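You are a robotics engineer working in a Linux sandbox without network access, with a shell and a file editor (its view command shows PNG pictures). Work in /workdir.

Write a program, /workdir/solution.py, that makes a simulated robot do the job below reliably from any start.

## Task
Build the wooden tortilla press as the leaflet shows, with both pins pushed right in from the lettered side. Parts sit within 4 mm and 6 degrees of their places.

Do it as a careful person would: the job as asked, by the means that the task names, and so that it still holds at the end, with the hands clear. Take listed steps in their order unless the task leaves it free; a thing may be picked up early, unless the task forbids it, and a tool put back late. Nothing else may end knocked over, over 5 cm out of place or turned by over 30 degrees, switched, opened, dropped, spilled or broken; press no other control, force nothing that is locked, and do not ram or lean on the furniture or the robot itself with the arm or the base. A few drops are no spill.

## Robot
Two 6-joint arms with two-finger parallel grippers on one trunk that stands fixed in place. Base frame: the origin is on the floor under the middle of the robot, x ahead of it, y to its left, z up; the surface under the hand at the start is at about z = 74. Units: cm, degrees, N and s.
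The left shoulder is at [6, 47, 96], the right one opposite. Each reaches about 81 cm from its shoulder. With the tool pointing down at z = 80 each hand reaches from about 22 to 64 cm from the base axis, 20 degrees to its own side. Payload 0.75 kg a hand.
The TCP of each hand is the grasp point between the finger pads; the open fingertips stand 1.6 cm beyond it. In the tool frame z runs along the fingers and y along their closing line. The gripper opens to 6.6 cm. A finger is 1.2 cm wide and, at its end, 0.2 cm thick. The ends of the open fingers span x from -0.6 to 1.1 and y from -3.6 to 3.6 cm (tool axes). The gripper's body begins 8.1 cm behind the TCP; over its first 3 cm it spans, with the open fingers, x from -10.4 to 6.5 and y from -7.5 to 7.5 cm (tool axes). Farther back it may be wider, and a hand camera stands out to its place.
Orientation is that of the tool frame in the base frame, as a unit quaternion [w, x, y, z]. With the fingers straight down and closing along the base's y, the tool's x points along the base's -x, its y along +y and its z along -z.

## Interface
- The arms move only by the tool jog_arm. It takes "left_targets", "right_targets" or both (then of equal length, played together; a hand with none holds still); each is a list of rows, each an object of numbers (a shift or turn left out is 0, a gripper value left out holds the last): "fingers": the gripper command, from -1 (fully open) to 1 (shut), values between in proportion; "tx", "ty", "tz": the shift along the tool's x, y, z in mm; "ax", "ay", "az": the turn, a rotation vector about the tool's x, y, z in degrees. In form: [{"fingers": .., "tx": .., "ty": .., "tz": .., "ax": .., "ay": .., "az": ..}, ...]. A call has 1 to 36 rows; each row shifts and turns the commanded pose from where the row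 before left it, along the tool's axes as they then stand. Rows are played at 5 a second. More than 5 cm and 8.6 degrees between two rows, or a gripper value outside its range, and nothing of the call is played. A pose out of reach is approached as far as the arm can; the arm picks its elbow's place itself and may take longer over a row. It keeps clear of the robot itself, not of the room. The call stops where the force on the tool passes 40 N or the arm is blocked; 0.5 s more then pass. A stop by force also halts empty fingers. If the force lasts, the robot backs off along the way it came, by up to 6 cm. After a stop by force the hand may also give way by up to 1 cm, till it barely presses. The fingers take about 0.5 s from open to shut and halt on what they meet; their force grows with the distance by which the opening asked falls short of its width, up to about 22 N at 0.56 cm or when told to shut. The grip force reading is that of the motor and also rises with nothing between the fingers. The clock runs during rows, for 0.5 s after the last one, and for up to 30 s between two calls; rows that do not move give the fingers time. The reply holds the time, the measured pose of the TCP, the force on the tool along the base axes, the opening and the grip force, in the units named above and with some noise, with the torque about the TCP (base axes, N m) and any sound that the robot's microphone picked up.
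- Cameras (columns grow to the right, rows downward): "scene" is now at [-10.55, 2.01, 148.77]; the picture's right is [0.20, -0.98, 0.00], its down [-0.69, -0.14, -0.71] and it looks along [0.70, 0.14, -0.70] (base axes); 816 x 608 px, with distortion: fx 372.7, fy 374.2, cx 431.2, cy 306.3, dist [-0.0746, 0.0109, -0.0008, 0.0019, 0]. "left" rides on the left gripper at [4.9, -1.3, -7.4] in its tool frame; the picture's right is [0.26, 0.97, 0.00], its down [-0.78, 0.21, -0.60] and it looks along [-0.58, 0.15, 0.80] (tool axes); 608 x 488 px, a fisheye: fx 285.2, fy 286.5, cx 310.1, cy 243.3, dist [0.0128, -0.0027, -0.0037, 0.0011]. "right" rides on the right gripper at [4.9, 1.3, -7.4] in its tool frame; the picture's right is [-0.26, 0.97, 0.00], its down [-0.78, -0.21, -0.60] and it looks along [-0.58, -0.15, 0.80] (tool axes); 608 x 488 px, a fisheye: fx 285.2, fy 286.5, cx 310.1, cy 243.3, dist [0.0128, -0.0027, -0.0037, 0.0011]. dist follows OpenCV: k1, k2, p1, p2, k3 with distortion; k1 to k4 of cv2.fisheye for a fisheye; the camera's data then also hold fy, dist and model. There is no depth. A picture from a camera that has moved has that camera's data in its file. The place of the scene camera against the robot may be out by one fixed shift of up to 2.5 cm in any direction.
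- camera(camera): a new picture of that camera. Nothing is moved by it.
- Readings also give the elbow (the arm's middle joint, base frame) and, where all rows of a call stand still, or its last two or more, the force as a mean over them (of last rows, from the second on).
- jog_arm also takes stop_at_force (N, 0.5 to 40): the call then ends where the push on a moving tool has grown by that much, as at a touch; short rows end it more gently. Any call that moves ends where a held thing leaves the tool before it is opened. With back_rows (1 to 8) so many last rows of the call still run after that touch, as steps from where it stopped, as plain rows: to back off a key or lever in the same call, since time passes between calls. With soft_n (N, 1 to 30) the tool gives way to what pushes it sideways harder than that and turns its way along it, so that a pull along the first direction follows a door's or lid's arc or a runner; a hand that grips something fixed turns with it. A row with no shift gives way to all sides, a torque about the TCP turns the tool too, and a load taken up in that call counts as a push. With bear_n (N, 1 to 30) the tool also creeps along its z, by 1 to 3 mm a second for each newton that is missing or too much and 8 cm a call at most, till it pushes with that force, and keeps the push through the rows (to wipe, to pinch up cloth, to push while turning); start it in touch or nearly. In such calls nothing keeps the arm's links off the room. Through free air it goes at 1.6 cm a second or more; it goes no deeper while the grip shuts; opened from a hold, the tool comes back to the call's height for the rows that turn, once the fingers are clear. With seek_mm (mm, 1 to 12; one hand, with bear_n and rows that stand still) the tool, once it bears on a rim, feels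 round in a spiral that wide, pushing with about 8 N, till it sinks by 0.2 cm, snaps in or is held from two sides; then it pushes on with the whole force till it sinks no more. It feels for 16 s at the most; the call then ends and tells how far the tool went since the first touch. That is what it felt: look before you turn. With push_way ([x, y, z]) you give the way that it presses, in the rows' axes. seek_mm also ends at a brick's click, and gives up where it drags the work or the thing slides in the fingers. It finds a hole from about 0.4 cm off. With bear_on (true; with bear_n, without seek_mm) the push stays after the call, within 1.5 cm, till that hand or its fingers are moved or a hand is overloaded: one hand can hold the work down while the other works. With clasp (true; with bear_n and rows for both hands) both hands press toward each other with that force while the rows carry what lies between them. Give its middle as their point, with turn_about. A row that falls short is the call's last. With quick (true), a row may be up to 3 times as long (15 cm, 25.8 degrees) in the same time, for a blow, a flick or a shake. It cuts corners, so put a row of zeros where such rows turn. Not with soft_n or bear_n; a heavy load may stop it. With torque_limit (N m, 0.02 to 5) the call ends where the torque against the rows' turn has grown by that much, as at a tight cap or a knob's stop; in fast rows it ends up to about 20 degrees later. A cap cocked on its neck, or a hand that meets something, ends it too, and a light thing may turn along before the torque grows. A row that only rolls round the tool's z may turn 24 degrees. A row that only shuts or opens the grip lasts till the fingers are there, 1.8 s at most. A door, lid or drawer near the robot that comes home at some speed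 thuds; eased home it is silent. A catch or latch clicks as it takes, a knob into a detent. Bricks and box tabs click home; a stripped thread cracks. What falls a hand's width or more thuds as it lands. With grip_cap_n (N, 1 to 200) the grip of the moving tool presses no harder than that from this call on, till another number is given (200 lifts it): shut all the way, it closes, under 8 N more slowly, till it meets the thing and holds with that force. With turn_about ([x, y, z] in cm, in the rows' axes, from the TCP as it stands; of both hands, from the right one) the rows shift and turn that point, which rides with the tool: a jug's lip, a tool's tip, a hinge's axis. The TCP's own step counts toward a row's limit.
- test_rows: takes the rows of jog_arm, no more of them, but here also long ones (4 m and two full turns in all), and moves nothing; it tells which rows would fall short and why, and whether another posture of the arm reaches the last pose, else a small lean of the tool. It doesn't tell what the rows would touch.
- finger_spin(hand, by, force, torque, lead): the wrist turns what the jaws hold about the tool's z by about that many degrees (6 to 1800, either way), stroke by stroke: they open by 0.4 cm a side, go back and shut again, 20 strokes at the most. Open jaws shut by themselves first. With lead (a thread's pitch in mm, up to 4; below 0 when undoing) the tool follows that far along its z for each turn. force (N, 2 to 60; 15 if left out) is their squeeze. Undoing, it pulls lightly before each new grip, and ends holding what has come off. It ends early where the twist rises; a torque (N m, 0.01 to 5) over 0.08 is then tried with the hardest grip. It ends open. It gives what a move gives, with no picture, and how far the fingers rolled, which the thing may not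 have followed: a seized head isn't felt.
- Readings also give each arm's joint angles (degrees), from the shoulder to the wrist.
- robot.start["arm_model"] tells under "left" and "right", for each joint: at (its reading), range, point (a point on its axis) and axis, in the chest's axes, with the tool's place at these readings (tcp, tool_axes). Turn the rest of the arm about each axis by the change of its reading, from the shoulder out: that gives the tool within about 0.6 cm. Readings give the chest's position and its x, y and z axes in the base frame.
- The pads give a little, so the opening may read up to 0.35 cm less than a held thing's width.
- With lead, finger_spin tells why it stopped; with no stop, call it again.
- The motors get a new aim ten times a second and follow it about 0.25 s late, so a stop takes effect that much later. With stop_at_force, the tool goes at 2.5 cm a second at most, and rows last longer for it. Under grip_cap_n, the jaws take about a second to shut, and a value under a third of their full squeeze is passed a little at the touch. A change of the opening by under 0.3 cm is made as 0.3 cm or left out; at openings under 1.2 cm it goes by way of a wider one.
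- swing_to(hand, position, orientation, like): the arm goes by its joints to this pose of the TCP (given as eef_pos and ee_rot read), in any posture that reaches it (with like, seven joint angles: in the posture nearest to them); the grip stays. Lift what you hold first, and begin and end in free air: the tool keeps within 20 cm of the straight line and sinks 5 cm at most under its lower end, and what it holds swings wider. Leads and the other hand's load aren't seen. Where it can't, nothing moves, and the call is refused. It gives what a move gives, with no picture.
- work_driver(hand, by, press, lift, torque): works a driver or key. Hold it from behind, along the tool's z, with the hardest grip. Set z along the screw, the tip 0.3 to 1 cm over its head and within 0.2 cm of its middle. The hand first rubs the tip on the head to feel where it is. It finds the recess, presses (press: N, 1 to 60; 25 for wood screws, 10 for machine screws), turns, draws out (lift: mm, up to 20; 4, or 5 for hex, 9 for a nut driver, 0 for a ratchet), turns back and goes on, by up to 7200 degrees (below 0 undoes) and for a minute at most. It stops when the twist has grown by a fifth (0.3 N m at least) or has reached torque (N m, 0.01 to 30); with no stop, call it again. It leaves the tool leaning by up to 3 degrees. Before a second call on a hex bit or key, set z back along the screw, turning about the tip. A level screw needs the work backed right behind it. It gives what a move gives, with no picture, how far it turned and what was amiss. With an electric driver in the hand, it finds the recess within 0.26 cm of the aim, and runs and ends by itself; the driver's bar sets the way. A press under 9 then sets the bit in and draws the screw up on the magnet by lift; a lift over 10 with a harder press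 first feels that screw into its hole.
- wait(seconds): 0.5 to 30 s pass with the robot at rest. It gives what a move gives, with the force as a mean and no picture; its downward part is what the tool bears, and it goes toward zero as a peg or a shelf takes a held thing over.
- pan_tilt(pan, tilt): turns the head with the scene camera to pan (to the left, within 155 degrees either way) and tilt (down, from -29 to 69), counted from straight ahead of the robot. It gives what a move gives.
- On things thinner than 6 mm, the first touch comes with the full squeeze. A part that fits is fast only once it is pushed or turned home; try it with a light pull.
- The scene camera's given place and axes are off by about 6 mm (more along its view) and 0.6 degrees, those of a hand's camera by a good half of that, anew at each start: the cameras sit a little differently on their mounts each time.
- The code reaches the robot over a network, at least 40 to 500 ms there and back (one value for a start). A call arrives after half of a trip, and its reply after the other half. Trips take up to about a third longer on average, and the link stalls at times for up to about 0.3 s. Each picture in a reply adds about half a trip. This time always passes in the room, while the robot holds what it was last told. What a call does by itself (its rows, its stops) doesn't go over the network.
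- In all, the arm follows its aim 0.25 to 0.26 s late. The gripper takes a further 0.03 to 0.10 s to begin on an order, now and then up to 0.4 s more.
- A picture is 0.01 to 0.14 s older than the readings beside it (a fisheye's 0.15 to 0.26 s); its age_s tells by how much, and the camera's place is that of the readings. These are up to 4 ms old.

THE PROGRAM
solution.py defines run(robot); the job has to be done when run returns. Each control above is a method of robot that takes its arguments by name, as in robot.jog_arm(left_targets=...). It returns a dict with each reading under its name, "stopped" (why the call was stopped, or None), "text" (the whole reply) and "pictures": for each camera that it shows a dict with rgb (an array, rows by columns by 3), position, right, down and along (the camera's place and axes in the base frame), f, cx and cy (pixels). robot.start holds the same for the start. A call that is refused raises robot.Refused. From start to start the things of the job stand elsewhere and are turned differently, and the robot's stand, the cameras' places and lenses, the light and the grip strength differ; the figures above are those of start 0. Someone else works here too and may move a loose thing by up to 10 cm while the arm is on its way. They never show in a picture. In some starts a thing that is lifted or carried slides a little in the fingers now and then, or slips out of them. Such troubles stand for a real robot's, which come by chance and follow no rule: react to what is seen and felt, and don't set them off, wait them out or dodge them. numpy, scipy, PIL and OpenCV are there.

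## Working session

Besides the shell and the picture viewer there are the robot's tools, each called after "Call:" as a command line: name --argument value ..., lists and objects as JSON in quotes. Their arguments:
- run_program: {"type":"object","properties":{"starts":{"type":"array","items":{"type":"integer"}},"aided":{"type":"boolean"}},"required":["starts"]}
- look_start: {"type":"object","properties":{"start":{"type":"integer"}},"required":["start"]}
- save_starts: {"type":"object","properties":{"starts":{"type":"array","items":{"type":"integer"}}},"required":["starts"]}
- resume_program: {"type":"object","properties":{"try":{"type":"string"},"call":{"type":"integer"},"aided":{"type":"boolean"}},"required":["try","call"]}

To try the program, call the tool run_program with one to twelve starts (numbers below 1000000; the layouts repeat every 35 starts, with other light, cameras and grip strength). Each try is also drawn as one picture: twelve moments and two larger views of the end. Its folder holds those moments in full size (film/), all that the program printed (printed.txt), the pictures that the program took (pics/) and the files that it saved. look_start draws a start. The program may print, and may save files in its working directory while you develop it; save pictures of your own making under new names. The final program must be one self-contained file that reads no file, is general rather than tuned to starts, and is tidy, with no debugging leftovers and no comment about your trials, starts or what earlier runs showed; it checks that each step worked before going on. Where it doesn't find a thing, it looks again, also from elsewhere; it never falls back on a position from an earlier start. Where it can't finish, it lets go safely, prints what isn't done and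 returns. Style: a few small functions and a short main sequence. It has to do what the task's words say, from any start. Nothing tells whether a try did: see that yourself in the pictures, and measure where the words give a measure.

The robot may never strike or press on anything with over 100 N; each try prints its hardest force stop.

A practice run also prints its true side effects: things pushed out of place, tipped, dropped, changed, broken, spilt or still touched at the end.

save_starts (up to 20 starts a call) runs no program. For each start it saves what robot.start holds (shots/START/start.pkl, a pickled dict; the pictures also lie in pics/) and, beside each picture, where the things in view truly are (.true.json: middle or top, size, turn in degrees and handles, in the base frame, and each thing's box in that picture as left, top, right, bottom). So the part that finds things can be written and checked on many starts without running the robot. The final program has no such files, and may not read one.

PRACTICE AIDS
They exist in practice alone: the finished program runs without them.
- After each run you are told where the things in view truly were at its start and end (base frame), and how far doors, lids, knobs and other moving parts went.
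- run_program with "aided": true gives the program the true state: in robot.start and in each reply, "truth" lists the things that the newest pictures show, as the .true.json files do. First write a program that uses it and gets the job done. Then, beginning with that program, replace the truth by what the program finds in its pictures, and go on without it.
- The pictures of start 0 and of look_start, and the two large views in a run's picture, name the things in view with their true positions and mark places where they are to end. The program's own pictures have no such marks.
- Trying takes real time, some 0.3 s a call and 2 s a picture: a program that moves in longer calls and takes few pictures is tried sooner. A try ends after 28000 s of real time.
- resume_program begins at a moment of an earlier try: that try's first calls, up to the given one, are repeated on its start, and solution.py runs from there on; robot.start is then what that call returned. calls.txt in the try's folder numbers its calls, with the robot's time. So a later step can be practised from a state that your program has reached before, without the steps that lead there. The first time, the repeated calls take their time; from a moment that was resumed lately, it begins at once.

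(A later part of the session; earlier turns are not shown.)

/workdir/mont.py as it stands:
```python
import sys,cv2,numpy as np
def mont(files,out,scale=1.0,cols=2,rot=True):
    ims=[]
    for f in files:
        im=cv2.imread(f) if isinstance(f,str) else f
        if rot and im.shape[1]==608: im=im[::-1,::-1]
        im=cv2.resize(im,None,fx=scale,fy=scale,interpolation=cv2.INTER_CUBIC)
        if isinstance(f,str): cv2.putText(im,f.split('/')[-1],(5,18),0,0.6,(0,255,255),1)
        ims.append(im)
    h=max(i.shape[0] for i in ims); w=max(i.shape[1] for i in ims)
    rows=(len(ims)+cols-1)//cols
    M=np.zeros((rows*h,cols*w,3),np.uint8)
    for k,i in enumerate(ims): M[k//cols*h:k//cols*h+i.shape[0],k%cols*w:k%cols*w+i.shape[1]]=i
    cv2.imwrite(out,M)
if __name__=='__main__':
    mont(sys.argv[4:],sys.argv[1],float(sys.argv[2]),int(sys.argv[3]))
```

Call:
run_program --starts '[1,5,29,32]' --aided true

```text
start 1: the program ran to its end; ended at 273 s after 144 calls; force stops 1, the hardest at 40 N; side effects: press plate is still touched; picture: runs/010_start1/film.png
truly, at the start (base frame, cm): wooden press base middle [44.5, -7.0, 75.4], turned -100.0 degrees; short wooden post middle [44.5, 13.1, 77.6], turned 62.0 degrees; short wooden post middle [37.5, 31.0, 77.6], turned 41.0 degrees; tall wooden post middle [29.7, -0.7, 79.0], turned -53.0 degrees; tall wooden post middle [34.0, -38.5, 79.0], turned -70.0 degrees; wooden press plate middle [59.4, 21.4, 76.6], turned -98.0 degrees; wooden press lever middle [62.5, -24.1, 75.3], turned 98.0 degrees; wooden pin middle [45.6, -28.8, 76.2], turned -92.0 degrees; wooden pin middle [45.3, -35.2, 76.2], turned -92.0 degrees; pin rest middle [45.6, -32.1, 75.0], turned -92.0 degrees
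truly, at the end (base frame, cm): wooden press base middle [44.6, -7.1, 75.4], turned -100.0 degrees; short wooden post middle [43.2, 3.2, 78.8], turned -100.0 degrees; short wooden post middle [49.5, 2.3, 78.8], turned -100.0 degrees; tall wooden post middle [39.7, -16.3, 80.2], turned -100.0 degrees; tall wooden post middle [45.9, -17.3, 80.2], turned -101.0 degrees; wooden press plate middle [57.7, 22.2, 77.2], turned -100.0 degrees; wooden press lever middle [62.5, -24.1, 75.3], turned 98.0 degrees; wooden pin middle [45.6, -28.8, 76.2], turned -92.0 degrees; wooden pin middle [45.3, -35.2, 76.2], turned -92.0 degrees; tortilla press leaflet middle [83.5, 1.3, 87.3], turned -94.0 degrees; pin rest middle [45.6, -32.1, 75.0], turned -92.0 degrees; husk tamale middle [38.0, -88.8, 76.8], turned -90.0 degrees
trouble: the left arm was stopped: stopped in row 5 (left hand): the force on the tool passed its limit at 40 N (the readings are from after the stop); the commanded pose is now the measured one

start 5: the program ran to its end; ended at 164 s after 94 calls; force stops 0; side effects: press tall is still touched; picture: runs/010_start5/film.png
truly, at the start (base frame, cm): wooden press base middle [43.7, 1.0, 75.4], turned -88.0 degrees; short wooden post middle [30.9, 32.9, 77.6], turned 137.0 degrees; short wooden post middle [34.9, 18.5, 77.6], turned 88.0 degrees; tall wooden post middle [31.5, -20.9, 79.0], turned 98.0 degrees; tall wooden post middle [50.3, -32.8, 79.0], turned 143.0 degrees; wooden press plate middle [51.7, 31.9, 76.6], turned -4.0 degrees; wooden press lever middle [62.9, -6.5, 75.3], turned -78.0 degrees; wooden pin middle [50.0, -17.2, 76.2], turned -83.0 degrees; wooden pin middle [50.7, -23.6, 76.2], turned -83.0 degrees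; pin rest middle [50.5, -20.5, 75.0], turned -83.0 degrees
truly, at the end (base frame, cm): wooden press base middle [44.2, -1.9, 75.4], turned -87.0 degrees; short wooden post middle [41.1, 12.0, 77.6], turned 75.0 degrees; short wooden post middle [46.8, 8.2, 78.8], turned 93.0 degrees; tall wooden post middle [31.5, -20.9, 79.0], turned 98.0 degrees; tall wooden post middle [48.2, -15.8, 80.2], turned -86.0 degrees; wooden press plate middle [51.7, 31.9, 76.6], turned -4.0 degrees; wooden press lever middle [62.9, -6.5, 75.3], turned -78.0 degrees; wooden pin middle [49.8, -20.2, 76.2], turned -82.0 degrees; wooden pin middle [51.7, -26.2, 76.2], turned -82.0 degrees; pin rest middle [50.6, -23.2, 75.0], turned -82.0 degrees; tortilla press leaflet middle [82.3, 15.3, 87.3], turned -95.0 degrees
trouble: the tall post is not in the hand

start 29: the program ran to its end; ended at 220 s after 141 calls; force stops 0; side effects: press pin is still touched; picture: runs/010_start29/film.png
truly, at the start (base frame, cm): wooden press base middle [49.2, -8.9, 75.4], turned -101.0 degrees; short wooden post middle [30.4, 27.4, 77.6], turned 99.0 degrees; short wooden post middle [38.1, 12.4, 77.6], turned -123.0 degrees; tall wooden post middle [32.0, -5.3, 79.0], turned 46.0 degrees; tall wooden post middle [34.7, -35.4, 79.0], turned 11.0 degrees; wooden press plate middle [59.5, 31.5, 76.6], turned -176.0 degrees; wooden press lever middle [70.9, -34.1, 75.3], turned 173.0 degrees; wooden pin middle [45.9, -30.2, 76.2], turned -84.0 degrees; wooden pin middle [46.6, -36.6, 76.2], turned -84.0 degrees; pin rest middle [46.4, -33.4, 75.0], turned -84.0 degrees
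truly, at the end (base frame, cm): wooden press base middle [51.8, -9.2, 75.4], turned -111.0 degrees; short wooden post middle [58.2, -0.9, 78.8], turned -111.0 degrees; short wooden post middle [52.5, 1.2, 78.9], turned -111.0 degrees; tall wooden post middle [45.4, -17.3, 80.2], turned 70.0 degrees; tall wooden post middle [51.2, -19.5, 80.2], turned 70.0 degrees; wooden press plate middle [59.5, 31.5, 76.6], turned -176.0 degrees; wooden press lever middle [70.9, -34.1, 75.3], turned 173.0 degrees; wooden pin middle [46.0, 2.4, 81.2], turned -98.0 degrees; wooden pin middle [46.6, -36.6, 76.2], turned -83.0 degrees; pin rest middle [46.4, -33.5, 75.0], turned -83.0 degrees; tortilla press leaflet middle [84.2, 3.9, 87.3], turned -89.0 degrees
trouble: the pin is not in the hand

start 32: the program ran to its end; ended at 259 s after 142 calls; force stops 0; side effects: none; picture: runs/010_start32/film.png
truly, at the start (base frame, cm): wooden press base middle [48.6, 1.3, 75.4], turned -94.0 degrees; short wooden post middle [64.4, 7.1, 77.6], turned 145.0 degrees; short wooden post middle [33.6, 11.4, 77.6], turned 159.0 degrees; tall wooden post middle [40.4, -36.2, 79.0], turned 49.0 degrees; tall wooden post middle [31.6, 5.7, 79.0], turned 85.0 degrees; wooden press plate middle [51.0, 28.4, 76.6], turned 166.0 degrees; wooden press lever middle [54.3, -42.9, 75.3], turned -178.0 degrees; wooden pin middle [36.1, -21.6, 76.2], turned -88.0 degrees; wooden pin middle [36.4, -28.0, 76.2], turned -88.0 degrees; pin rest middle [36.4, -24.9, 75.0], turned -88.0 degrees
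truly, at the end (base frame, cm): wooden press base middle [48.6, 1.3, 75.4], turned -94.0 degrees; short wooden post middle [46.2, 11.3, 78.8], turned 86.0 degrees; short wooden post middle [52.5, 10.8, 78.8], turned -94.0 degrees; tall wooden post middle [50.9, -8.7, 80.2], turned 86.0 degrees; tall wooden post middle [44.7, -8.3, 80.2], turned -94.0 degrees; wooden press plate middle [51.0, 28.4, 76.6], turned 166.0 degrees; wooden press lever middle [54.3, -42.9, 75.3], turned -178.0 degrees; wooden pin middle [36.1, -21.6, 76.2], turned -88.0 degrees; wooden pin middle [36.4, -28.0, 76.2], turned -88.0 degrees; husk tamale middle [38.0, -83.8, 76.8], turned -90.0 degrees; pin rest middle [36.4, -24.9, 75.0], turned -88.0 degrees
trouble: the fingers missed the plate
```

```bash
cd /workdir; grep -v "opt " runs/010_start1/log.txt | cut -c1-150 | head -150
```

```text
   0.0 left mount 0.94 [ 0.34 -0.25 -0.54 -0.03  0.01  0.02]
   0.0 right mount 0.92 [-0.01 -0.07  0.15  0.05 -0.   -0.04]
  16.7       pic 0 base 0.89 n 442 e [ 0.83  1.07  0.78  2.15 -1.73  2.61] sd [0.02 0.02 0.04 0.2  0.14 0.08]
  16.7       pic 0 plate 0.79 n 440 e [-0.6  -1.13 -0.03 -0.22  0.19  1.62] sd [0.02 0.05 0.04 0.15 0.15 0.16]
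  16.7       pic 0 lever 0.90 n 274 e [-0.01 -0.09 -0.1  -0.06 -0.11  0.7 ] sd [0.08 0.06 0.06 0.22 0.15 0.18]
  16.7       pic 0 tall post 0.90 n 209 e [-0.05 -0.45 -0.07  0.15  0.    1.58] sd [0.02 0.02 0.06 0.14 0.12 0.41]
  16.7       pic 0 short post 0.90 n 176 e [ 0.02  0.19 -0.01 -0.09  0.17  0.11] sd [0.03 0.03 0.05 0.16 0.17 0.48]
  21.5       pic 1 base 0.91 n 342 e [-0.01 -0.03 -0.04 -0.11  0.32  0.4 ] sd [0.01 0.01 0.02 0.22 0.12 0.05]
  21.5       pic 1 tall post 0.84 n 209 e [ 0.39 -0.39 -0.01  0.1  -0.02 -0.62] sd [0.17 0.11 0.09 0.24 0.24 0.99]
  33.1       pic 2 base 0.86 n 452 e [-0.3  -0.45  0.24 -3.32  2.47 -3.31] sd [0.02 0.02 0.04 0.22 0.12 0.07]
  33.1       pic 2 plate 0.87 n 492 e [-0.28 -0.09  0.03 -0.01  0.21  0.41] sd [0.07 0.04 0.04 0.17 0.14 0.15]
  33.1       pic 2 lever 0.89 n 212 e [ 0.11 -0.2  -0.09 -0.12  0.04  0.24] sd [0.03 0.06 0.05 0.22 0.16 0.2 ]
  33.1       pic 2 pin 0.83 n 145 e [ 0.1  -0.17  0.05 -0.03  0.01 -0.08] sd [0.04 0.02 0.07 0.2  0.22 0.21]
  38.1       pic 3 base 0.89 n 358 e [0.05 0.06 0.04 0.23 0.01 0.06] sd [0.02 0.01 0.03 0.21 0.12 0.06]
  38.1       pic 3 tall post 0.89 n 176 e [-0.11 -0.08  0.07  0.02  0.02 -0.16] sd [0.07 0.02 0.07 0.15 0.26 0.4 ]
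  38.1       pic 3 short post 0.89 n 176 e [-0.01  0.07 -0.11 -0.08  0.12  0.37] sd [0.06 0.04 0.05 0.22 0.21 0.45]
  38.1       pic 3 short post 0.84 n 176 e [ 0.    0.44  0.02  0.04  0.04 -1.7 ] sd [0.11 0.18 0.09 0.24 0.21 1.24]
  45.4 choose short post 1 0.61 left [37.24 31.31 73.95] [  0.36   0.     6.37   0.   -25.     0.  ] [-9.8   3.15  1.2   0.    0.    0.  ]
  52.6       pic 4 short post 0.85 n 138 e [-0.31 -0.31  0.   -0.54  0.32  1.57] sd [0.03 0.01 0.04 0.11 0.21 0.31]
  55.0       pic 5 short post 0.88 n 137 e [-0.16 -0.08  0.03 -0.24  0.17 -0.06] sd [0.02 0.01 0.02 0.11 0.18 0.26]
  59.4     reach 0.10
  60.9 gripped 2.13 2.20
  62.9       pic 6 short post 0.82 n 103 e [-0.    0.05  0.04  0.12 -0.12  0.27] sd [0.02 0.01 0.02 0.13 0.16 0.29]
  74.4       pic 7 short post 0.91 n 105 e [-0.01 -0.    0.01 -0.02 -0.04 -0.13] sd [0.02 0.01 0.02 0.11 0.15 0.23]
  74.4       pic 7 base 0.87 n 206 e [-0.26 -0.21 -0.1  -0.34  0.09 -0.07] sd [0.02 0.01 0.02 0.13 0.1  0.09]
  74.4    out [-5.34  0.18  0.23  0.46  0.42 -0.12]
  76.5     reach 0.15
  77.8     reach 0.28
  79.0     reach 0.12
  80.3     reach 0.17
  81.5     reach 0.26
  81.5       pic 8 short post 0.90 n 105 e [-0.01 -0.    0.01 -0.01 -0.04 -0.08] sd [0.02 0.01 0.02 0.11 0.15 0.22]
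  81.5       pic 8 base 0.87 n 229 e [-0.15 -0.13 -0.07 -0.21  0.14 -0.14] sd [0.01 0.01 0.02 0.12 0.09 0.07]
  81.5    before [-4.24  0.16  0.45  0.3   0.11 -0.4 ]
  83.4     reach 0.24
  84.7     reach 0.24
  86.0     reach 0.25
  87.2     reach 0.12
  88.5     reach 0.34
  90.6       pic 9 short post 0.88 n 97 e [-0.01  0.   -0.    0.07  0.1  -0.03] sd [0.02 0.01 0.02 0.11 0.16 0.24]
  90.6       pic 9 base 0.86 n 236 e [-0.06 -0.07 -0.03 -0.22  0.17 -0.42] sd [0.01 0.01 0.02 0.12 0.09 0.07]
  90.6    2.80 [-3.17  0.05  0.08  0.08  0.39  0.31]
  94.8       pic 10 short post 0.79 n 63 e [ 0.03  0.   -0.01 -0.01 -0.08  0.06] sd [0.04 0.02 0.02 0.17 0.24 0.29]
  94.8       pic 10 base 0.87 n 270 e [ 0.04  0.08 -0.01  0.05  0.05 -0.22] sd [0.01 0.01 0.01 0.1  0.08 0.06]
  94.8    -0.10 [-0.33  0.07  0.    0.01  0.18  0.52]
  99.1       pic 11 base 0.88 n 333 e [-0.01  0.02 -0.03  0.02  0.01 -0.08] sd [0.01 0.01 0.01 0.13 0.08 0.05]
  99.1       pic 11 short post 0.88 n 90 e [-0.18 -0.12  0.04 -0.84  0.88  0.16] sd [0.06 0.03 0.03 0.21 0.39 0.41]
  99.1    end [-0.5  -0.04  0.04 -0.83  1.04  0.67]
  99.1 choose short post 2 0.56 left [44.32 13.27 73.94] [  0.39   0.     6.27   0.   -10.     0.  ] [-9.8  -3.15  1.2   0.    0.    0.  ]
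 108.4       pic 12 short post 0.88 n 141 e [-0.11 -0.    0.04 -0.38  0.23 -0.27] sd [0.02 0.01 0.04 0.13 0.19 0.3 ]
 111.1       pic 13 short post 0.91 n 141 e [-0.09  0.02  0.08 -0.2   0.19 -0.12] sd [0.02 0.01 0.03 0.11 0.16 0.25]
 115.2     reach 0.16
 116.5     reach 0.11
 118.0 gripped 2.13 2.20
 120.1       pic 14 short post 0.86 n 109 e [-0.11  0.05  0.1   0.11 -0.07 -0.3 ] sd [0.01 0.01 0.02 0.12 0.13 0.32]
 130.7       pic 15 short post 0.89 n 110 e [-0.   -0.01  0.   -0.09 -0.02  0.37] sd [0.01 0.01 0.02 0.1  0.13 0.25]
 130.7       pic 15 base 0.85 n 113 e [ 0.04  0.03  0.05  0.    0.05 -0.14] sd [0.03 0.02 0.03 0.24 0.13 0.12]
 130.7    out [-5.69 -0.02 -0.02 -0.12  0.06  0.83]
 132.9     reach 0.34
 134.2     reach 0.18
 135.5     reach 0.17
 136.8     reach 0.12
 138.0     reach 0.11
 138.0       pic 16 short post 0.89 n 110 e [ 0.   -0.    0.    0.   -0.43  0.07] sd [0.01 0.01 0.02 0.1  0.13 0.23]
 138.0       pic 16 base 0.85 n 169 e [-0.04  0.03 -0.   -0.33  0.09 -0.02] sd [0.02 0.01 0.02 0.19 0.08 0.08]
 138.0    before [-4.15 -0.08  0.33  0.34 -0.56 -0.14]
 139.9     reach 0.21
 141.2     reach 0.05
 143.2       pic 17 short post 0.85 n 102 e [-0.    0.   -0.    0.02  0.02  0.07] sd [0.01 0.01 0.02 0.11 0.13 0.26]
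 143.2       pic 17 base 0.86 n 191 e [ 0.03  0.01  0.01  0.08 -0.05  0.18] sd [0.01 0.01 0.02 0.21 0.07 0.09]
 143.2    2.80 [-2.92  0.01  0.12 -0.52  0.04 -0.1 ]
 146.9       pic 18 short post 0.83 n 66 e [ 0.04 -0.   -0.    0.01 -0.43 -0.02] sd [0.03 0.02 0.02 0.15 0.25 0.31]
 146.9       pic 18 base 0.88 n 212 e [-0.    0.03  0.04  0.12 -0.09  0.07] sd [0.01 0.01 0.02 0.19 0.08 0.05]
 146.9    -0.10 [ 0.04 -0.01  0.05 -0.19 -0.33  0.05]
 151.2       pic 19 base 0.90 n 268 e [-0.03 -0.01  0.03 -0.06  0.09  0.03] sd [0.01 0.01 0.02 0.2  0.09 0.05]
 151.2       pic 19 short post 0.88 n 90 e [-0.18 -0.12 -0.06 -0.67  1.24  0.14] sd [0.05 0.03 0.04 0.23 0.38 0.39]
 151.2    end [-0.13 -0.13 -0.01 -0.86  0.91  0.19]
 151.2 choose tall post 1 0.00 right [ 33.86 -39.02  73.95] [ -0.4   0.    9.    0.   -0.  180. ] [9.8  3.15 1.2  0.   0.   0.  ]
 167.1       pic 20 tall post 0.72 n 162 e [-0.29  0.21  0.18  0.36  0.1  -0.72] sd [0.02 0.02 0.05 0.12 0.15 0.38]
 169.8       pic 21 tall post 0.74 n 162 e [-0.11  0.13  0.12  0.44  0.25 -0.21] sd [0.02 0.02 0.04 0.1  0.14 0.31]
 174.3     reach 0.08
 175.7 gripped 2.13 2.20
 177.8       pic 22 tall post 0.73 n 136 e [-0.05 -0.03 -0.06 -0.78 -0.61  1.62] sd [0.02 0.01 0.03 0.11 0.12 0.36]
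 182.5       pic 23 tall post 0.81 n 133 e [ 0.01 -0.01  0.01 -0.08 -0.12 -0.18] sd [0.02 0.01 0.03 0.1  0.11 0.28]
 182.5       pic 23 base 0.88 n 133 e [ 0.16 -0.08 -0.08 -0.1   0.07  0.12] sd [0.02 0.02 0.05 0.35 0.22 0.14]
 182.5    out [ 5.39 -0.08  0.29 -0.1  -0.16 -0.1 ]
 184.5     reach 0.15
 185.8     reach 0.18
 187.1     reach 0.07
 187.1       pic 24 tall post 0.80 n 133 e [ 0.   -0.01  0.   -0.09 -0.   -0.16] sd [0.02 0.01 0.03 0.1  0.11 0.26]
 187.1       pic 24 base 0.88 n 166 e [ 0.09 -0.03  0.01 -0.09  0.    0.07] sd [0.02 0.02 0.04 0.26 0.19 0.11]
 187.1    before [ 4.22 -0.05  0.19 -0.18  0.01 -0.06]
 189.0     reach 0.04
 190.8       pic 25 tall post 0.79 n 122 e [ 0.01 -0.    0.   -0.02 -0.06 -0.2 ] sd [0.02 0.01 0.03 0.1  0.12 0.27]
 190.8       pic 25 base 0.88 n 194 e [ 0.07 -0.04  0.03 -0.23 -0.    0.13] sd [0.01 0.01 0.03 0.24 0.16 0.09]
 190.8    2.80 [ 2.96  0.04  0.17  0.37 -0.2  -0.44]
 194.5       pic 26 tall post 0.92 n 85 e [ 0.02 -0.02  0.01 -0.14 -0.07 -0.24] sd [0.02 0.02 0.03 0.12 0.13 0.3 ]
 194.5       pic 26 base 0.83 n 261 e [ 0.02  0.    0.03  0.05 -0.05  0.02] sd [0.01 0.01 0.02 0.21 0.14 0.06]
 194.5    -0.10 [ 0.01 -0.01  0.03 -0.31 -0.22 -0.49]
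 198.9       pic 27 base 0.87 n 224 e [ 0.11  0.04 -0.01  0.13 -0.22 -0.09] sd [0.01 0.01 0.02 0.26 0.14 0.07]
 198.9       pic 27 tall post 0.86 n 112 e [-0.04 -0.06 -0.03  0.14  0.1   0.7 ] sd [0.05 0.03 0.05 0.2  0.35 0.4 ]
 198.9    end [-0.02 -0.07  0.   -0.17 -0.13  0.2 ]
 198.9 choose tall post 2 0.00 right [29.4  -0.78 73.96] [ -0.4   0.    9.    0.   -0.  180. ] [ 9.8  -3.15  1.2   0.    0.    0.  ]
 204.3       pic 28 tall post 0.81 n 162 e [ 0.03  0.06  0.15  0.33 -0.22 -0.66] sd [0.02 0.02 0.05 0.11 0.14 0.33]
 206.9       pic 29 tall post 0.81 n 162 e [ 0.02  0.02  0.18  0.28 -0.02 -0.39] sd [0.02 0.01 0.04 0.1  0.13 0.29]
 211.0     reach 0.08
 212.5 gripped 2.13 2.20
 214.6       pic 30 tall post 0.82 n 136 e [-0.1   0.01  0.08 -0.16 -0.19 -0.43] sd [0.02 0.01 0.03 0.1  0.12 0.37]
 219.2       pic 31 tall post 0.82 n 135 e [-0.02  0.01 -0.04 -0.27 -0.2  -0.08] sd [0.02 0.01 0.03 0.1  0.11 0.3 ]
 219.2       pic 31 base 0.84 n 96 e [-0.11  0.06 -0.05  0.01 -0.03  0.02] sd [0.02 0.04 0.04 0.35 0.14 0.18]
 219.2    out [ 5.63 -0.02  0.32 -0.03 -0.1  -0.29]
 221.5     reach 0.13
 222.8     reach 0.18
 224.1     reach 0.09
 225.3     reach 0.11
 226.6     reach 0.07
 226.6       pic 32 tall post 0.83 n 134 e [-0.01  0.01 -0.01 -0.08 -0.05  0.02] sd [0.02 0.01 0.03 0.1  0.11 0.28]
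 226.6       pic 32 base 0.83 n 131 e [-0.02  0.01 -0.03  0.04 -0.05  0.04] sd [0.02 0.03 0.03 0.33 0.12 0.15]
 226.6    before [ 4.17  0.06  0.25 -0.05 -0.02 -0.09]
 228.5     reach 0.10
 229.7     reach 0.18
 231.0     reach 0.12
 232.3     reach 0.08
 233.6     reach 0.09
 235.4       pic 33 tall post 0.84 n 122 e [-0.01  0.    0.   -0.05  0.04 -0.08] sd [0.02 0.01 0.03 0.1  0.12 0.29]
 235.4       pic 33 base 0.82 n 145 e [ 0.   -0.   -0.03  0.02 -0.06  0.03] sd [0.01 0.03 0.03 0.29 0.12 0.12]
 235.4    2.80 [ 2.88  0.04  0.02 -0.06  0.1  -0.16]
 238.9       pic 34 tall post 0.92 n 83 e [ 0.04 -0.01  0.   -0.09 -0.23 -0.11] sd [0.04 0.02 0.03 0.14 0.23 0.33]
 238.9       pic 34 base 0.77 n 185 e [ 0.05 -0.01 -0.    0.08  0.09 -0.12] sd [0.01 0.02 0.03 0.28 0.12 0.09]
 238.9    -0.10 [ 0.14  0.04  0.04 -0.36 -0.56 -0.39]
 243.3       pic 35 base 0.83 n 158 e [ 0.24 -0.03  0.06 -0.06  0.5   0.22] sd [0.01 0.02 0.03 0.28 0.13 0.09]
 243.3       pic 35 tall post 0.88 n 112 e [-0.18 -0.03 -0.03  0.39 -0.74  0.55] sd [0.05 0.03 0.05 0.19 0.36 0.41]
 243.3    end [-0.03  0.01  0.02 -0.01 -1.3   0.17]
 243.3 choose plate 2.68 left [58.93 20.05 73.98] [ -1.01   0.     4.04 -61.56   0.   169.14] [0.  0.  2.8 0.  0.  0. ]
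 258.0       pic 36 plate 0.89 n 232 e [ 0.13 -0.22 -0.03  0.35  0.73 -0.12] sd [0.01 0.01 0.01 0.1  0.16 0.05]
 260.7       pic 37 plate 0.91 n 225 e [ 0.06 -0.08 -0.    0.26  0.64 -0.07] sd [0.01 0.01 0.01 0.08 0.13 0.05]
 264.6     reach 0.26
 265.9     reach 0.28
 267.2     reach 0.05
 268.6 gripped 3.88 3.90
 270.7       pic 38 plate 0.90 n 156 e [ 0.02 -0.05 -0.    0.07 -0.71 -0.19] sd [0.01 0.01 0.01 0.07 0.12 0.05]
 273.1 STOPPED stopped in row 5 (left hand): the force on the tool passed its limit at 40 N (the readings are from after the stop); the commanded pose
 273.1 left offsets [ 0.9   0.26 -0.5  -1.33  2.55  3.64] [0.13 0.2  0.34 0.13 0.21 0.22] bias [ 0.1   0.32 -0.21  0.2  -0.17  0.13 -0.05  0.11  0.12 
 273.1 right offsets [ 1.58  0.07  0.11 -3.95  0.01 -0.46] [0.15 0.22 0.35 0.18 0.24 0.33] bias [-0.08 -0.01  0.01 -0.1   0.2  -0.14 -0.11 -0.06 -0.21
 273.1 real s 513.96
```

```bash
cd /workdir; cat > sl.py <<'E'
import sys,re
# short log: drops good fits and merges reach lines
f=sys.argv[1]; t0=float(sys.argv[2]) if len(sys.argv)>2 else 0; t1=float(sys.argv[3]) if len(sys.argv)>3 else 1e9
out=[]
for l in open(f+'/log.txt'):
    l=l.rstrip(); w=l.split()
    try:
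        if not t0<=float(w[0])<=t1: continue
    except: pass
    if w[1]=='opt' or w[1]=='mount' or 'offsets' in l: continue
    if w[1]=='pic':
        sc=float(re.search(r' (-?\d+\.\d\d) n ',l).group(1))
        if sc>=0.72 and 'all' not in sys.argv: continue
        l=l.split(' sd ')[0]
    if w[1]=='reach' and out and 'reach' in out[-1]: out[-1]+=' '+w[2]; continue
    out.append(re.sub(r' +',' ',l)[:190])
print('\n'.join(out))
E
python3 sl.py runs/010_start5; echo; python3 sl.py runs/010_start29 ; echo; python3 sl.py runs/010_start32 225
```

```text
 0.0 left mount 0.92 [ 0.19 -0.21 0.06 -0.05 0.01 0.06]
 0.0 right mount 0.91 [-0.19 0.01 -0.23 0.05 -0.02 -0.03]
 41.8 choose short post 1 0.01 left [35.25 18.42 73.95] [ -0.4 0. 6.23 7.85 -0. 179.83] [ -9.8 3.15 1.2 0. 0. 180. ]
 54.3 reach 0.15
 55.6 gripped 2.13 2.20
 60.8 out [-5.57 0.05 0.04 0.43 -0.17 -0.72]
 62.9 reach 0.19 0.06
 64.0 before [-4.22 -0.06 0.28 0.6 0.22 0.26]
 65.5 reach 0.12 0.11 0.07
 69.6 2.80 [-2.91 0.03 0.1 0.31 0.32 -0.16]
 73.1 -0.10 [-0.03 0.02 0.09 -0.23 -0.07 -0.09]
 76.9 end [-0.15 -0.06 0.05 -1.1 0.66 0.23]
 76.9 choose short post 2 0.50 left [31.68 32.91 73.95] [ -0.4 0. 6.2 0. -0. 180. ] [ -9.8 -3.15 1.2 0. 0. 180. ]
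 88.1 reach 0.15
 89.4 gripped 2.13 2.20
 95.5 out [-5.55 0.23 0.05 0.17 0.07 -0.11]
 97.3 reach 0.22 0.18 0.07
 99.5 before [-4.05 -0.1 0.18 0.41 -0.05 0.29]
 101.0 reach 0.15 0.08 0.11 0.11 0.08
 107.4 2.80 [-3.81 0.29 0.01 -0.41 1.07 0.83]
 110.8 pic 18 base 0.31 n 210 e [ 0.64 0.16 0.66 0.02 -1.35 -1.15]
 110.8 -0.10 [-3.83 0.51 -0.06 0.16 2.52 0.6 ]
 114.7 pic 19 short post 0.42 n 138 e [ 0.14 -0.04 0.02 -0.65 -1.25 2.35]
 114.7 end [-3.83 0.51 -0.06 0.16 2.52 0.6 ]
 114.7 choose tall post 1 0.00 right [ 50.3 -32.8 73.95] [ -0.4 0. 9. 0. -0. 180. ] [9.8 3.15 1.2 0. 0. 0. ]
 132.6 reach 0.06
 133.9 gripped 2.16 2.20
 143.2 pic 23 tall post 0.43 n 109 e [ 0.02 0. 0. 0.69 -0.14 -0.34]
 143.2 out [ 6.2 0.12 1.7 1.27 -10.49 -1.86]
 146.4 reach 1.31 0.93 0.94 0.92 0.90
 151.8 pic 24 tall post 0.38 n 108 e [ 0.02 0.13 0.11 0.62 -0.55 0.11]
 151.8 before [ 5.68 0.05 1.87 1.48 -18.97 2.53]
 156.3 reach 1.25 1.19 0.19 0.32 0.25
 163.3 pic 25 tall post 0.40 n 66 e [ 0.2 -0.01 -0.01 0.22 -0.83 -0.19]
 163.3 pic 25 tall post 0.54 n 66 e [ 3.56 -0.02 0.61 0.05 -25.02 -2.47]
 163.3 real s 300.31

 0.0 left mount 0.92 [ 0.13 -0.13 -0.63 -0.05 -0. 0.05]
 0.0 right mount 0.90 [ 0.14 0.01 0.3 0.05 0.01 -0.05]
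 42.3 choose short post 1 2.39 left [31.12 27.55 73.95] [ -0. -0.33 5.97 27.41 27.41 -86.94] [-9.8 3.15 1.2 0. 0. 0. ]
 52.9 reach 0.07
 54.5 gripped 3.12 3.20
 65.5 out [-5.53 -0.63 -0.52 -1.17 -0.37 -0.26]
 67.6 reach 0.55 0.38 0.13 0.09 0.07
 71.5 before [-4.15 0. 0.26 0.11 -0.02 -0.12]
 72.7 reach 0.10 0.21 0.09 0.13 0.18
 79.1 2.80 [-3.07 0.1 -0.03 -0.05 0.09 -0.02]
 83.1 -0.10 [-0.31 0.19 -0. 0.74 0.28 0.02]
 87.1 end [-0.25 0.07 -0.07 0.36 0.18 -0.23]
 87.1 choose short post 2 1.31 left [38.68 12.18 73.94] [ 0.36 0. 6.37 0. -25. 0. ] [-9.8 -3.15 1.2 0. 0. 0. ]
 98.9 reach 0.06
 100.1 gripped 2.16 2.20
 105.3 out [-5.39 -0.12 0.14 0.52 0.36 -0.01]
 107.1 reach 0.02
 107.1 before [-4.2 -0.03 0.24 0.08 -0.03 -0.29]
 108.3 reach 0.03
 110.1 2.80 [-2.85 0.01 0.08 0.09 0.11 -0.31]
 113.5 -0.10 [-0.16 0.06 0.04 -0.36 0.33 -0.27]
 117.4 end [-0.28 -0.11 0.04 -0.91 0.63 -0.74]
 117.4 choose tall post 1 0.00 right [ 34.73 -35.92 73.96] [ 0.4 0. 9. 0. -0. 0. ] [ 9.8 3.15 1.2 0. 0. 180. ]
 134.4 reach 0.12
 135.6 gripped 2.16 2.20
 142.0 out [ 5.36 -0.02 0.15 -0.09 0.35 -0.27]
 143.6 reach 0.14 0.06
 144.6 before [ 4.17 -0.04 0.2 -0.04 -0. 0.02]
 145.8 reach 0.06
 147.6 2.80 [ 2.98 0.01 0.04 -0.05 -0.05 0.05]
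 150.8 -0.10 [-0. 0.01 -0.01 -0.29 -0.04 0.09]
 154.0 end [ 0.06 -0.05 -0.01 -0.11 -0.42 -0.25]
 154.0 choose tall post 2 0.00 right [32.55 -5.59 73.96] [ 0.4 0. 9. 0. -0. 0. ] [ 9.8 -3.15 1.2 0. 0. 180. ]
 164.0 reach 0.05
 165.2 gripped 2.16 2.20
 171.4 out [ 5.46 0.06 0.2 0.03 0.25 -0.54]
 173.0 reach 0.09 0.18 0.08 0.09 0.08
 177.0 before [ 4.19 -0.07 0.27 -0.22 -0.25 -0.23]
 178.4 reach 0.06
 180.0 2.80 [ 2.89 -0.01 0.17 -0.2 -0.12 -0.42]
 182.8 -0.10 [-0.04 0.04 0.02 -0.04 0.15 -0.4 ]
 187.1 end [-0.15 0.04 0.03 0.16 -0.51 0.3 ]
 187.1 choose plate inf
 187.1 choose pin 1 1.16 right [ 42.57 -30.55 76.2 ] [-1. 0. 0.73 0. -5. 0. ] [-9.8 -4.25 6.5 15.69 15.69 89. ]
 197.9 reach 0.16 0.09
 200.1 gripped 2.06 2.20
 201.8 pic 38 pin 0.70 n 60 e [ 0.04 -0.07 -0.02 -0.07 2.23 -0.19]
 207.9 out [ 0.04 -10.81 0.05 -0.6 -0.16 0.06]
 209.5 reach 0.11 0.05
 210.5 pic 40 base 0.65 n 57 e [-0.11 -0.01 -0.06 -0.14 0.1 0.13]
 210.5 before [-0.02 -9.41 -0.02 -0.01 0.2 0.12]
 211.7 reach 0.04
 213.8 7.50 [-0.16 -8.46 -0.08 -0.11 -0.29 0.3 ]
 216.8 5 [-0.32 -6.55 0.15 -0.01 -0.49 0.15]
 220.1 pic 43 pin 0.61 n 57 e [-0.03 -0.02 0.02 0.09 -0.42 -0.13]
 220.1 pic 43 pin 0.64 n 57 e [-0.25 0.05 0.38 0.23 4.35 -0.88]
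 220.1 real s 417.88

 228.5 end [-0.02 0.05 -0.05 -0.09 -0.97 -0.06]
 228.5 choose plate 0.92 left [48.93 28.7 74.02] [ -1.08 0. 4.16 -31.26 0. 177.27] [0. 0. 2.8 0. 0. 0. ]
 247.5 reach 26.42 30.55 24.01 31.40 23.69
 258.8 gripped 0.00 3.90
 258.8 real s 456.73
```

```bash
cd /workdir; python3 mont.py v/a.png 0.5 3 runs/010_start5/d/016.jpg runs/010_start5/d/017.jpg runs/010_start5/d/018.jpg runs/010_start5/d/023.jpg runs/010_start5/d/024.jpg runs/010_start5/d/025.jpg runs/010_start29/d/040.jpg runs/010_start29/d/042.jpg runs/010_start29/d/043.jpg; python3 sl.py runs/010_start32 228 all; tail -22 runs/010_start32/calls.txt | cut -c1-220;  tail -5 runs/010_start1/calls.txt | cut -c1-600
```

```text
121 224.8 s camera
122 226.3 s jog_arm
123 228.5 s jog_arm
124 228.7 s camera
125 235.5 s jog_arm
126 236.8 s jog_arm
127 240.6 s jog_arm
128 240.8 s camera
129 241.9 s jog_arm
130 243.0 s jog_arm
131 243.2 s camera
132 244.8 s jog_arm
133 245.7 s jog_arm
134 247.5 s jog_arm
135 248.4 s jog_arm
136 249.3 s jog_arm
137 250.3 s jog_arm
138 252.6 s jog_arm
139 253.8 s jog_arm
140 254.7 s jog_arm
141 257.2 s jog_arm
142 258.8 s jog_arm
140 267.2 s jog_arm
141 268.6 s jog_arm
142 270.7 s jog_arm
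143 271.0 s camera
144 273.1 s jog_armTraceback (most recent call last):
  File "/workdir/sl.py", line 3, in <module>
    f=sys.argv[1]; t0=float(sys.argv[2]) if len(sys.argv)>2 else 0; t1=float(sys.argv[3]) if len(sys.argv)>3 else 1e9
                                                                       ~~~~~^^^^^^^^^^^^^
ValueError: could not convert string to float: 'all'
```

View /workdir/v/a.png

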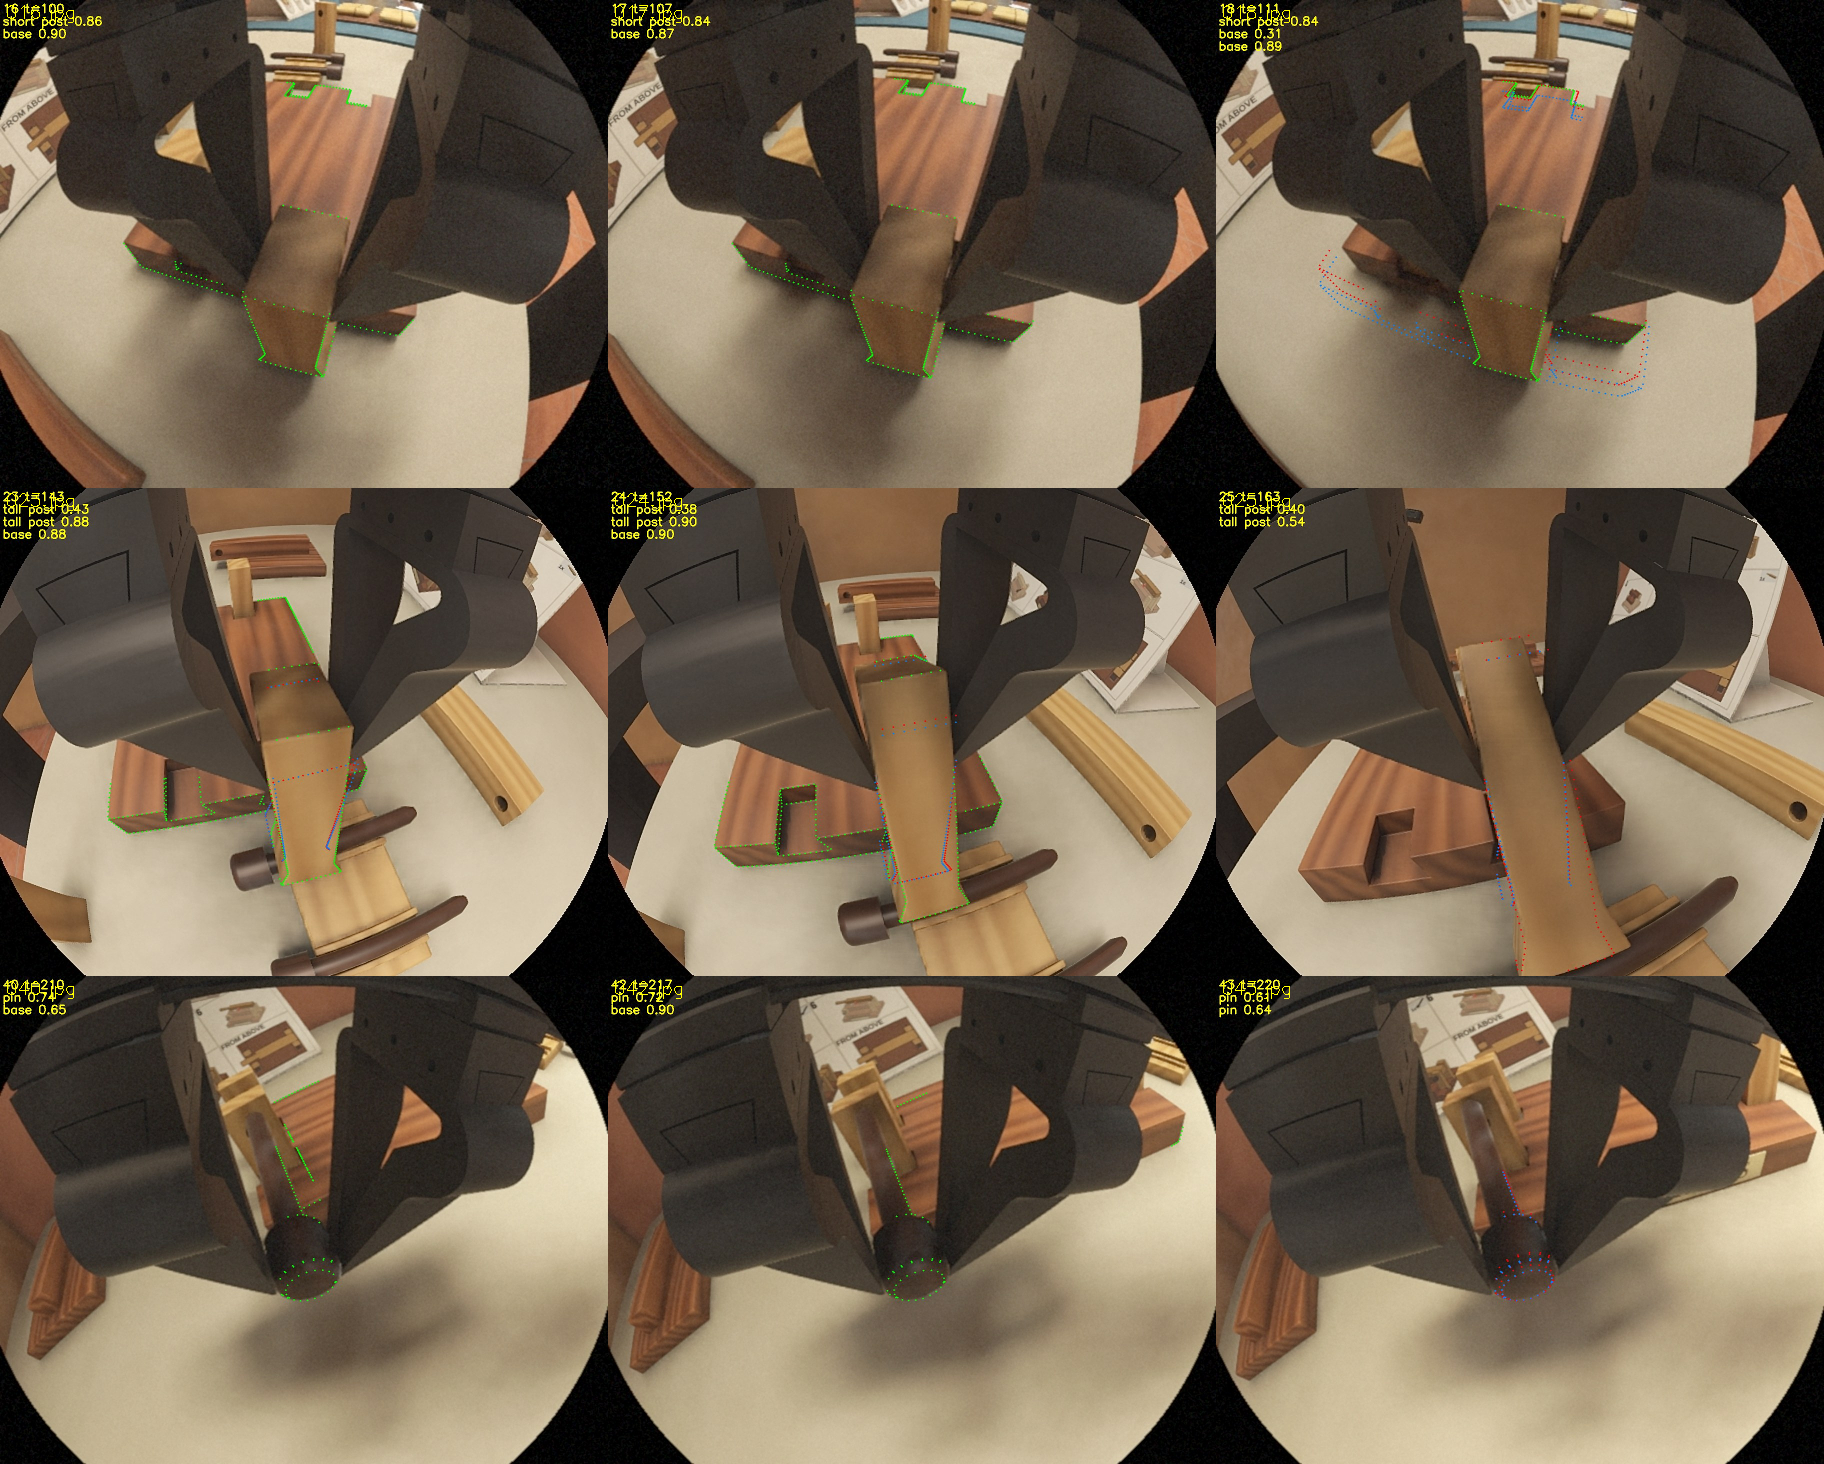

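```bash
cd /workdir; python3 sl.py runs/010_start32 228 999 all; grep STOP runs/010_start1/log.txt; python3 mont.py v/a.png 0.5 3 runs/010_start1/d/036.jpg runs/010_start1/d/037.jpg runs/010_start1/d/038.jpg runs/010_start32/d/036.jpg runs/010_start32/d/037.jpg; ls runs/010_start1 runs/010_start1/film
```

```text
 228.5 pic 35 base 0.92 n 115 e [ 0.04 -0.03 0.02 0.01 0.24 0.09]
 228.5 pic 35 tall post 0.90 n 76 e [ 0.01 0.01 -0.07 0.24 -0.74 0.3 ]
 228.5 end [-0.02 0.05 -0.05 -0.09 -0.97 -0.06]
 228.5 choose plate 0.92 left [48.93 28.7 74.02] [ -1.08 0. 4.16 -31.26 0. 177.27] [0. 0. 2.8 0. 0. 0. ]
 240.6 pic 36 plate 0.90 n 312 e [-0.17 0.39 -0.15 0.7 0.44 0.18]
 243.0 pic 37 plate 0.91 n 312 e [-0.12 0.28 -0.12 0.52 0.37 0.08]
 247.5 reach 26.42 30.55 24.01 31.40 23.69
 258.8 gripped 0.00 3.90
 258.8 real s 456.73
 273.1 STOPPED stopped in row 5 (left hand): the force on the tool passed its limit at 40 N (the readings are from after the stop); the commanded pose is now the measured one [4.9, -1.0, -1.4]
runs/010_start1:
calls.txt
d
film
film.png
log.txt
pics
printed.txt
solution.py

runs/010_start1/film:
00_0s.png
01_11s.png
02_28s.png
03_53s.png
04_78s.png
05_95s.png
06_108s.png
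07_137s.png
08_168s.png
09_199s.png
10_235s.png
11_273s.png
```

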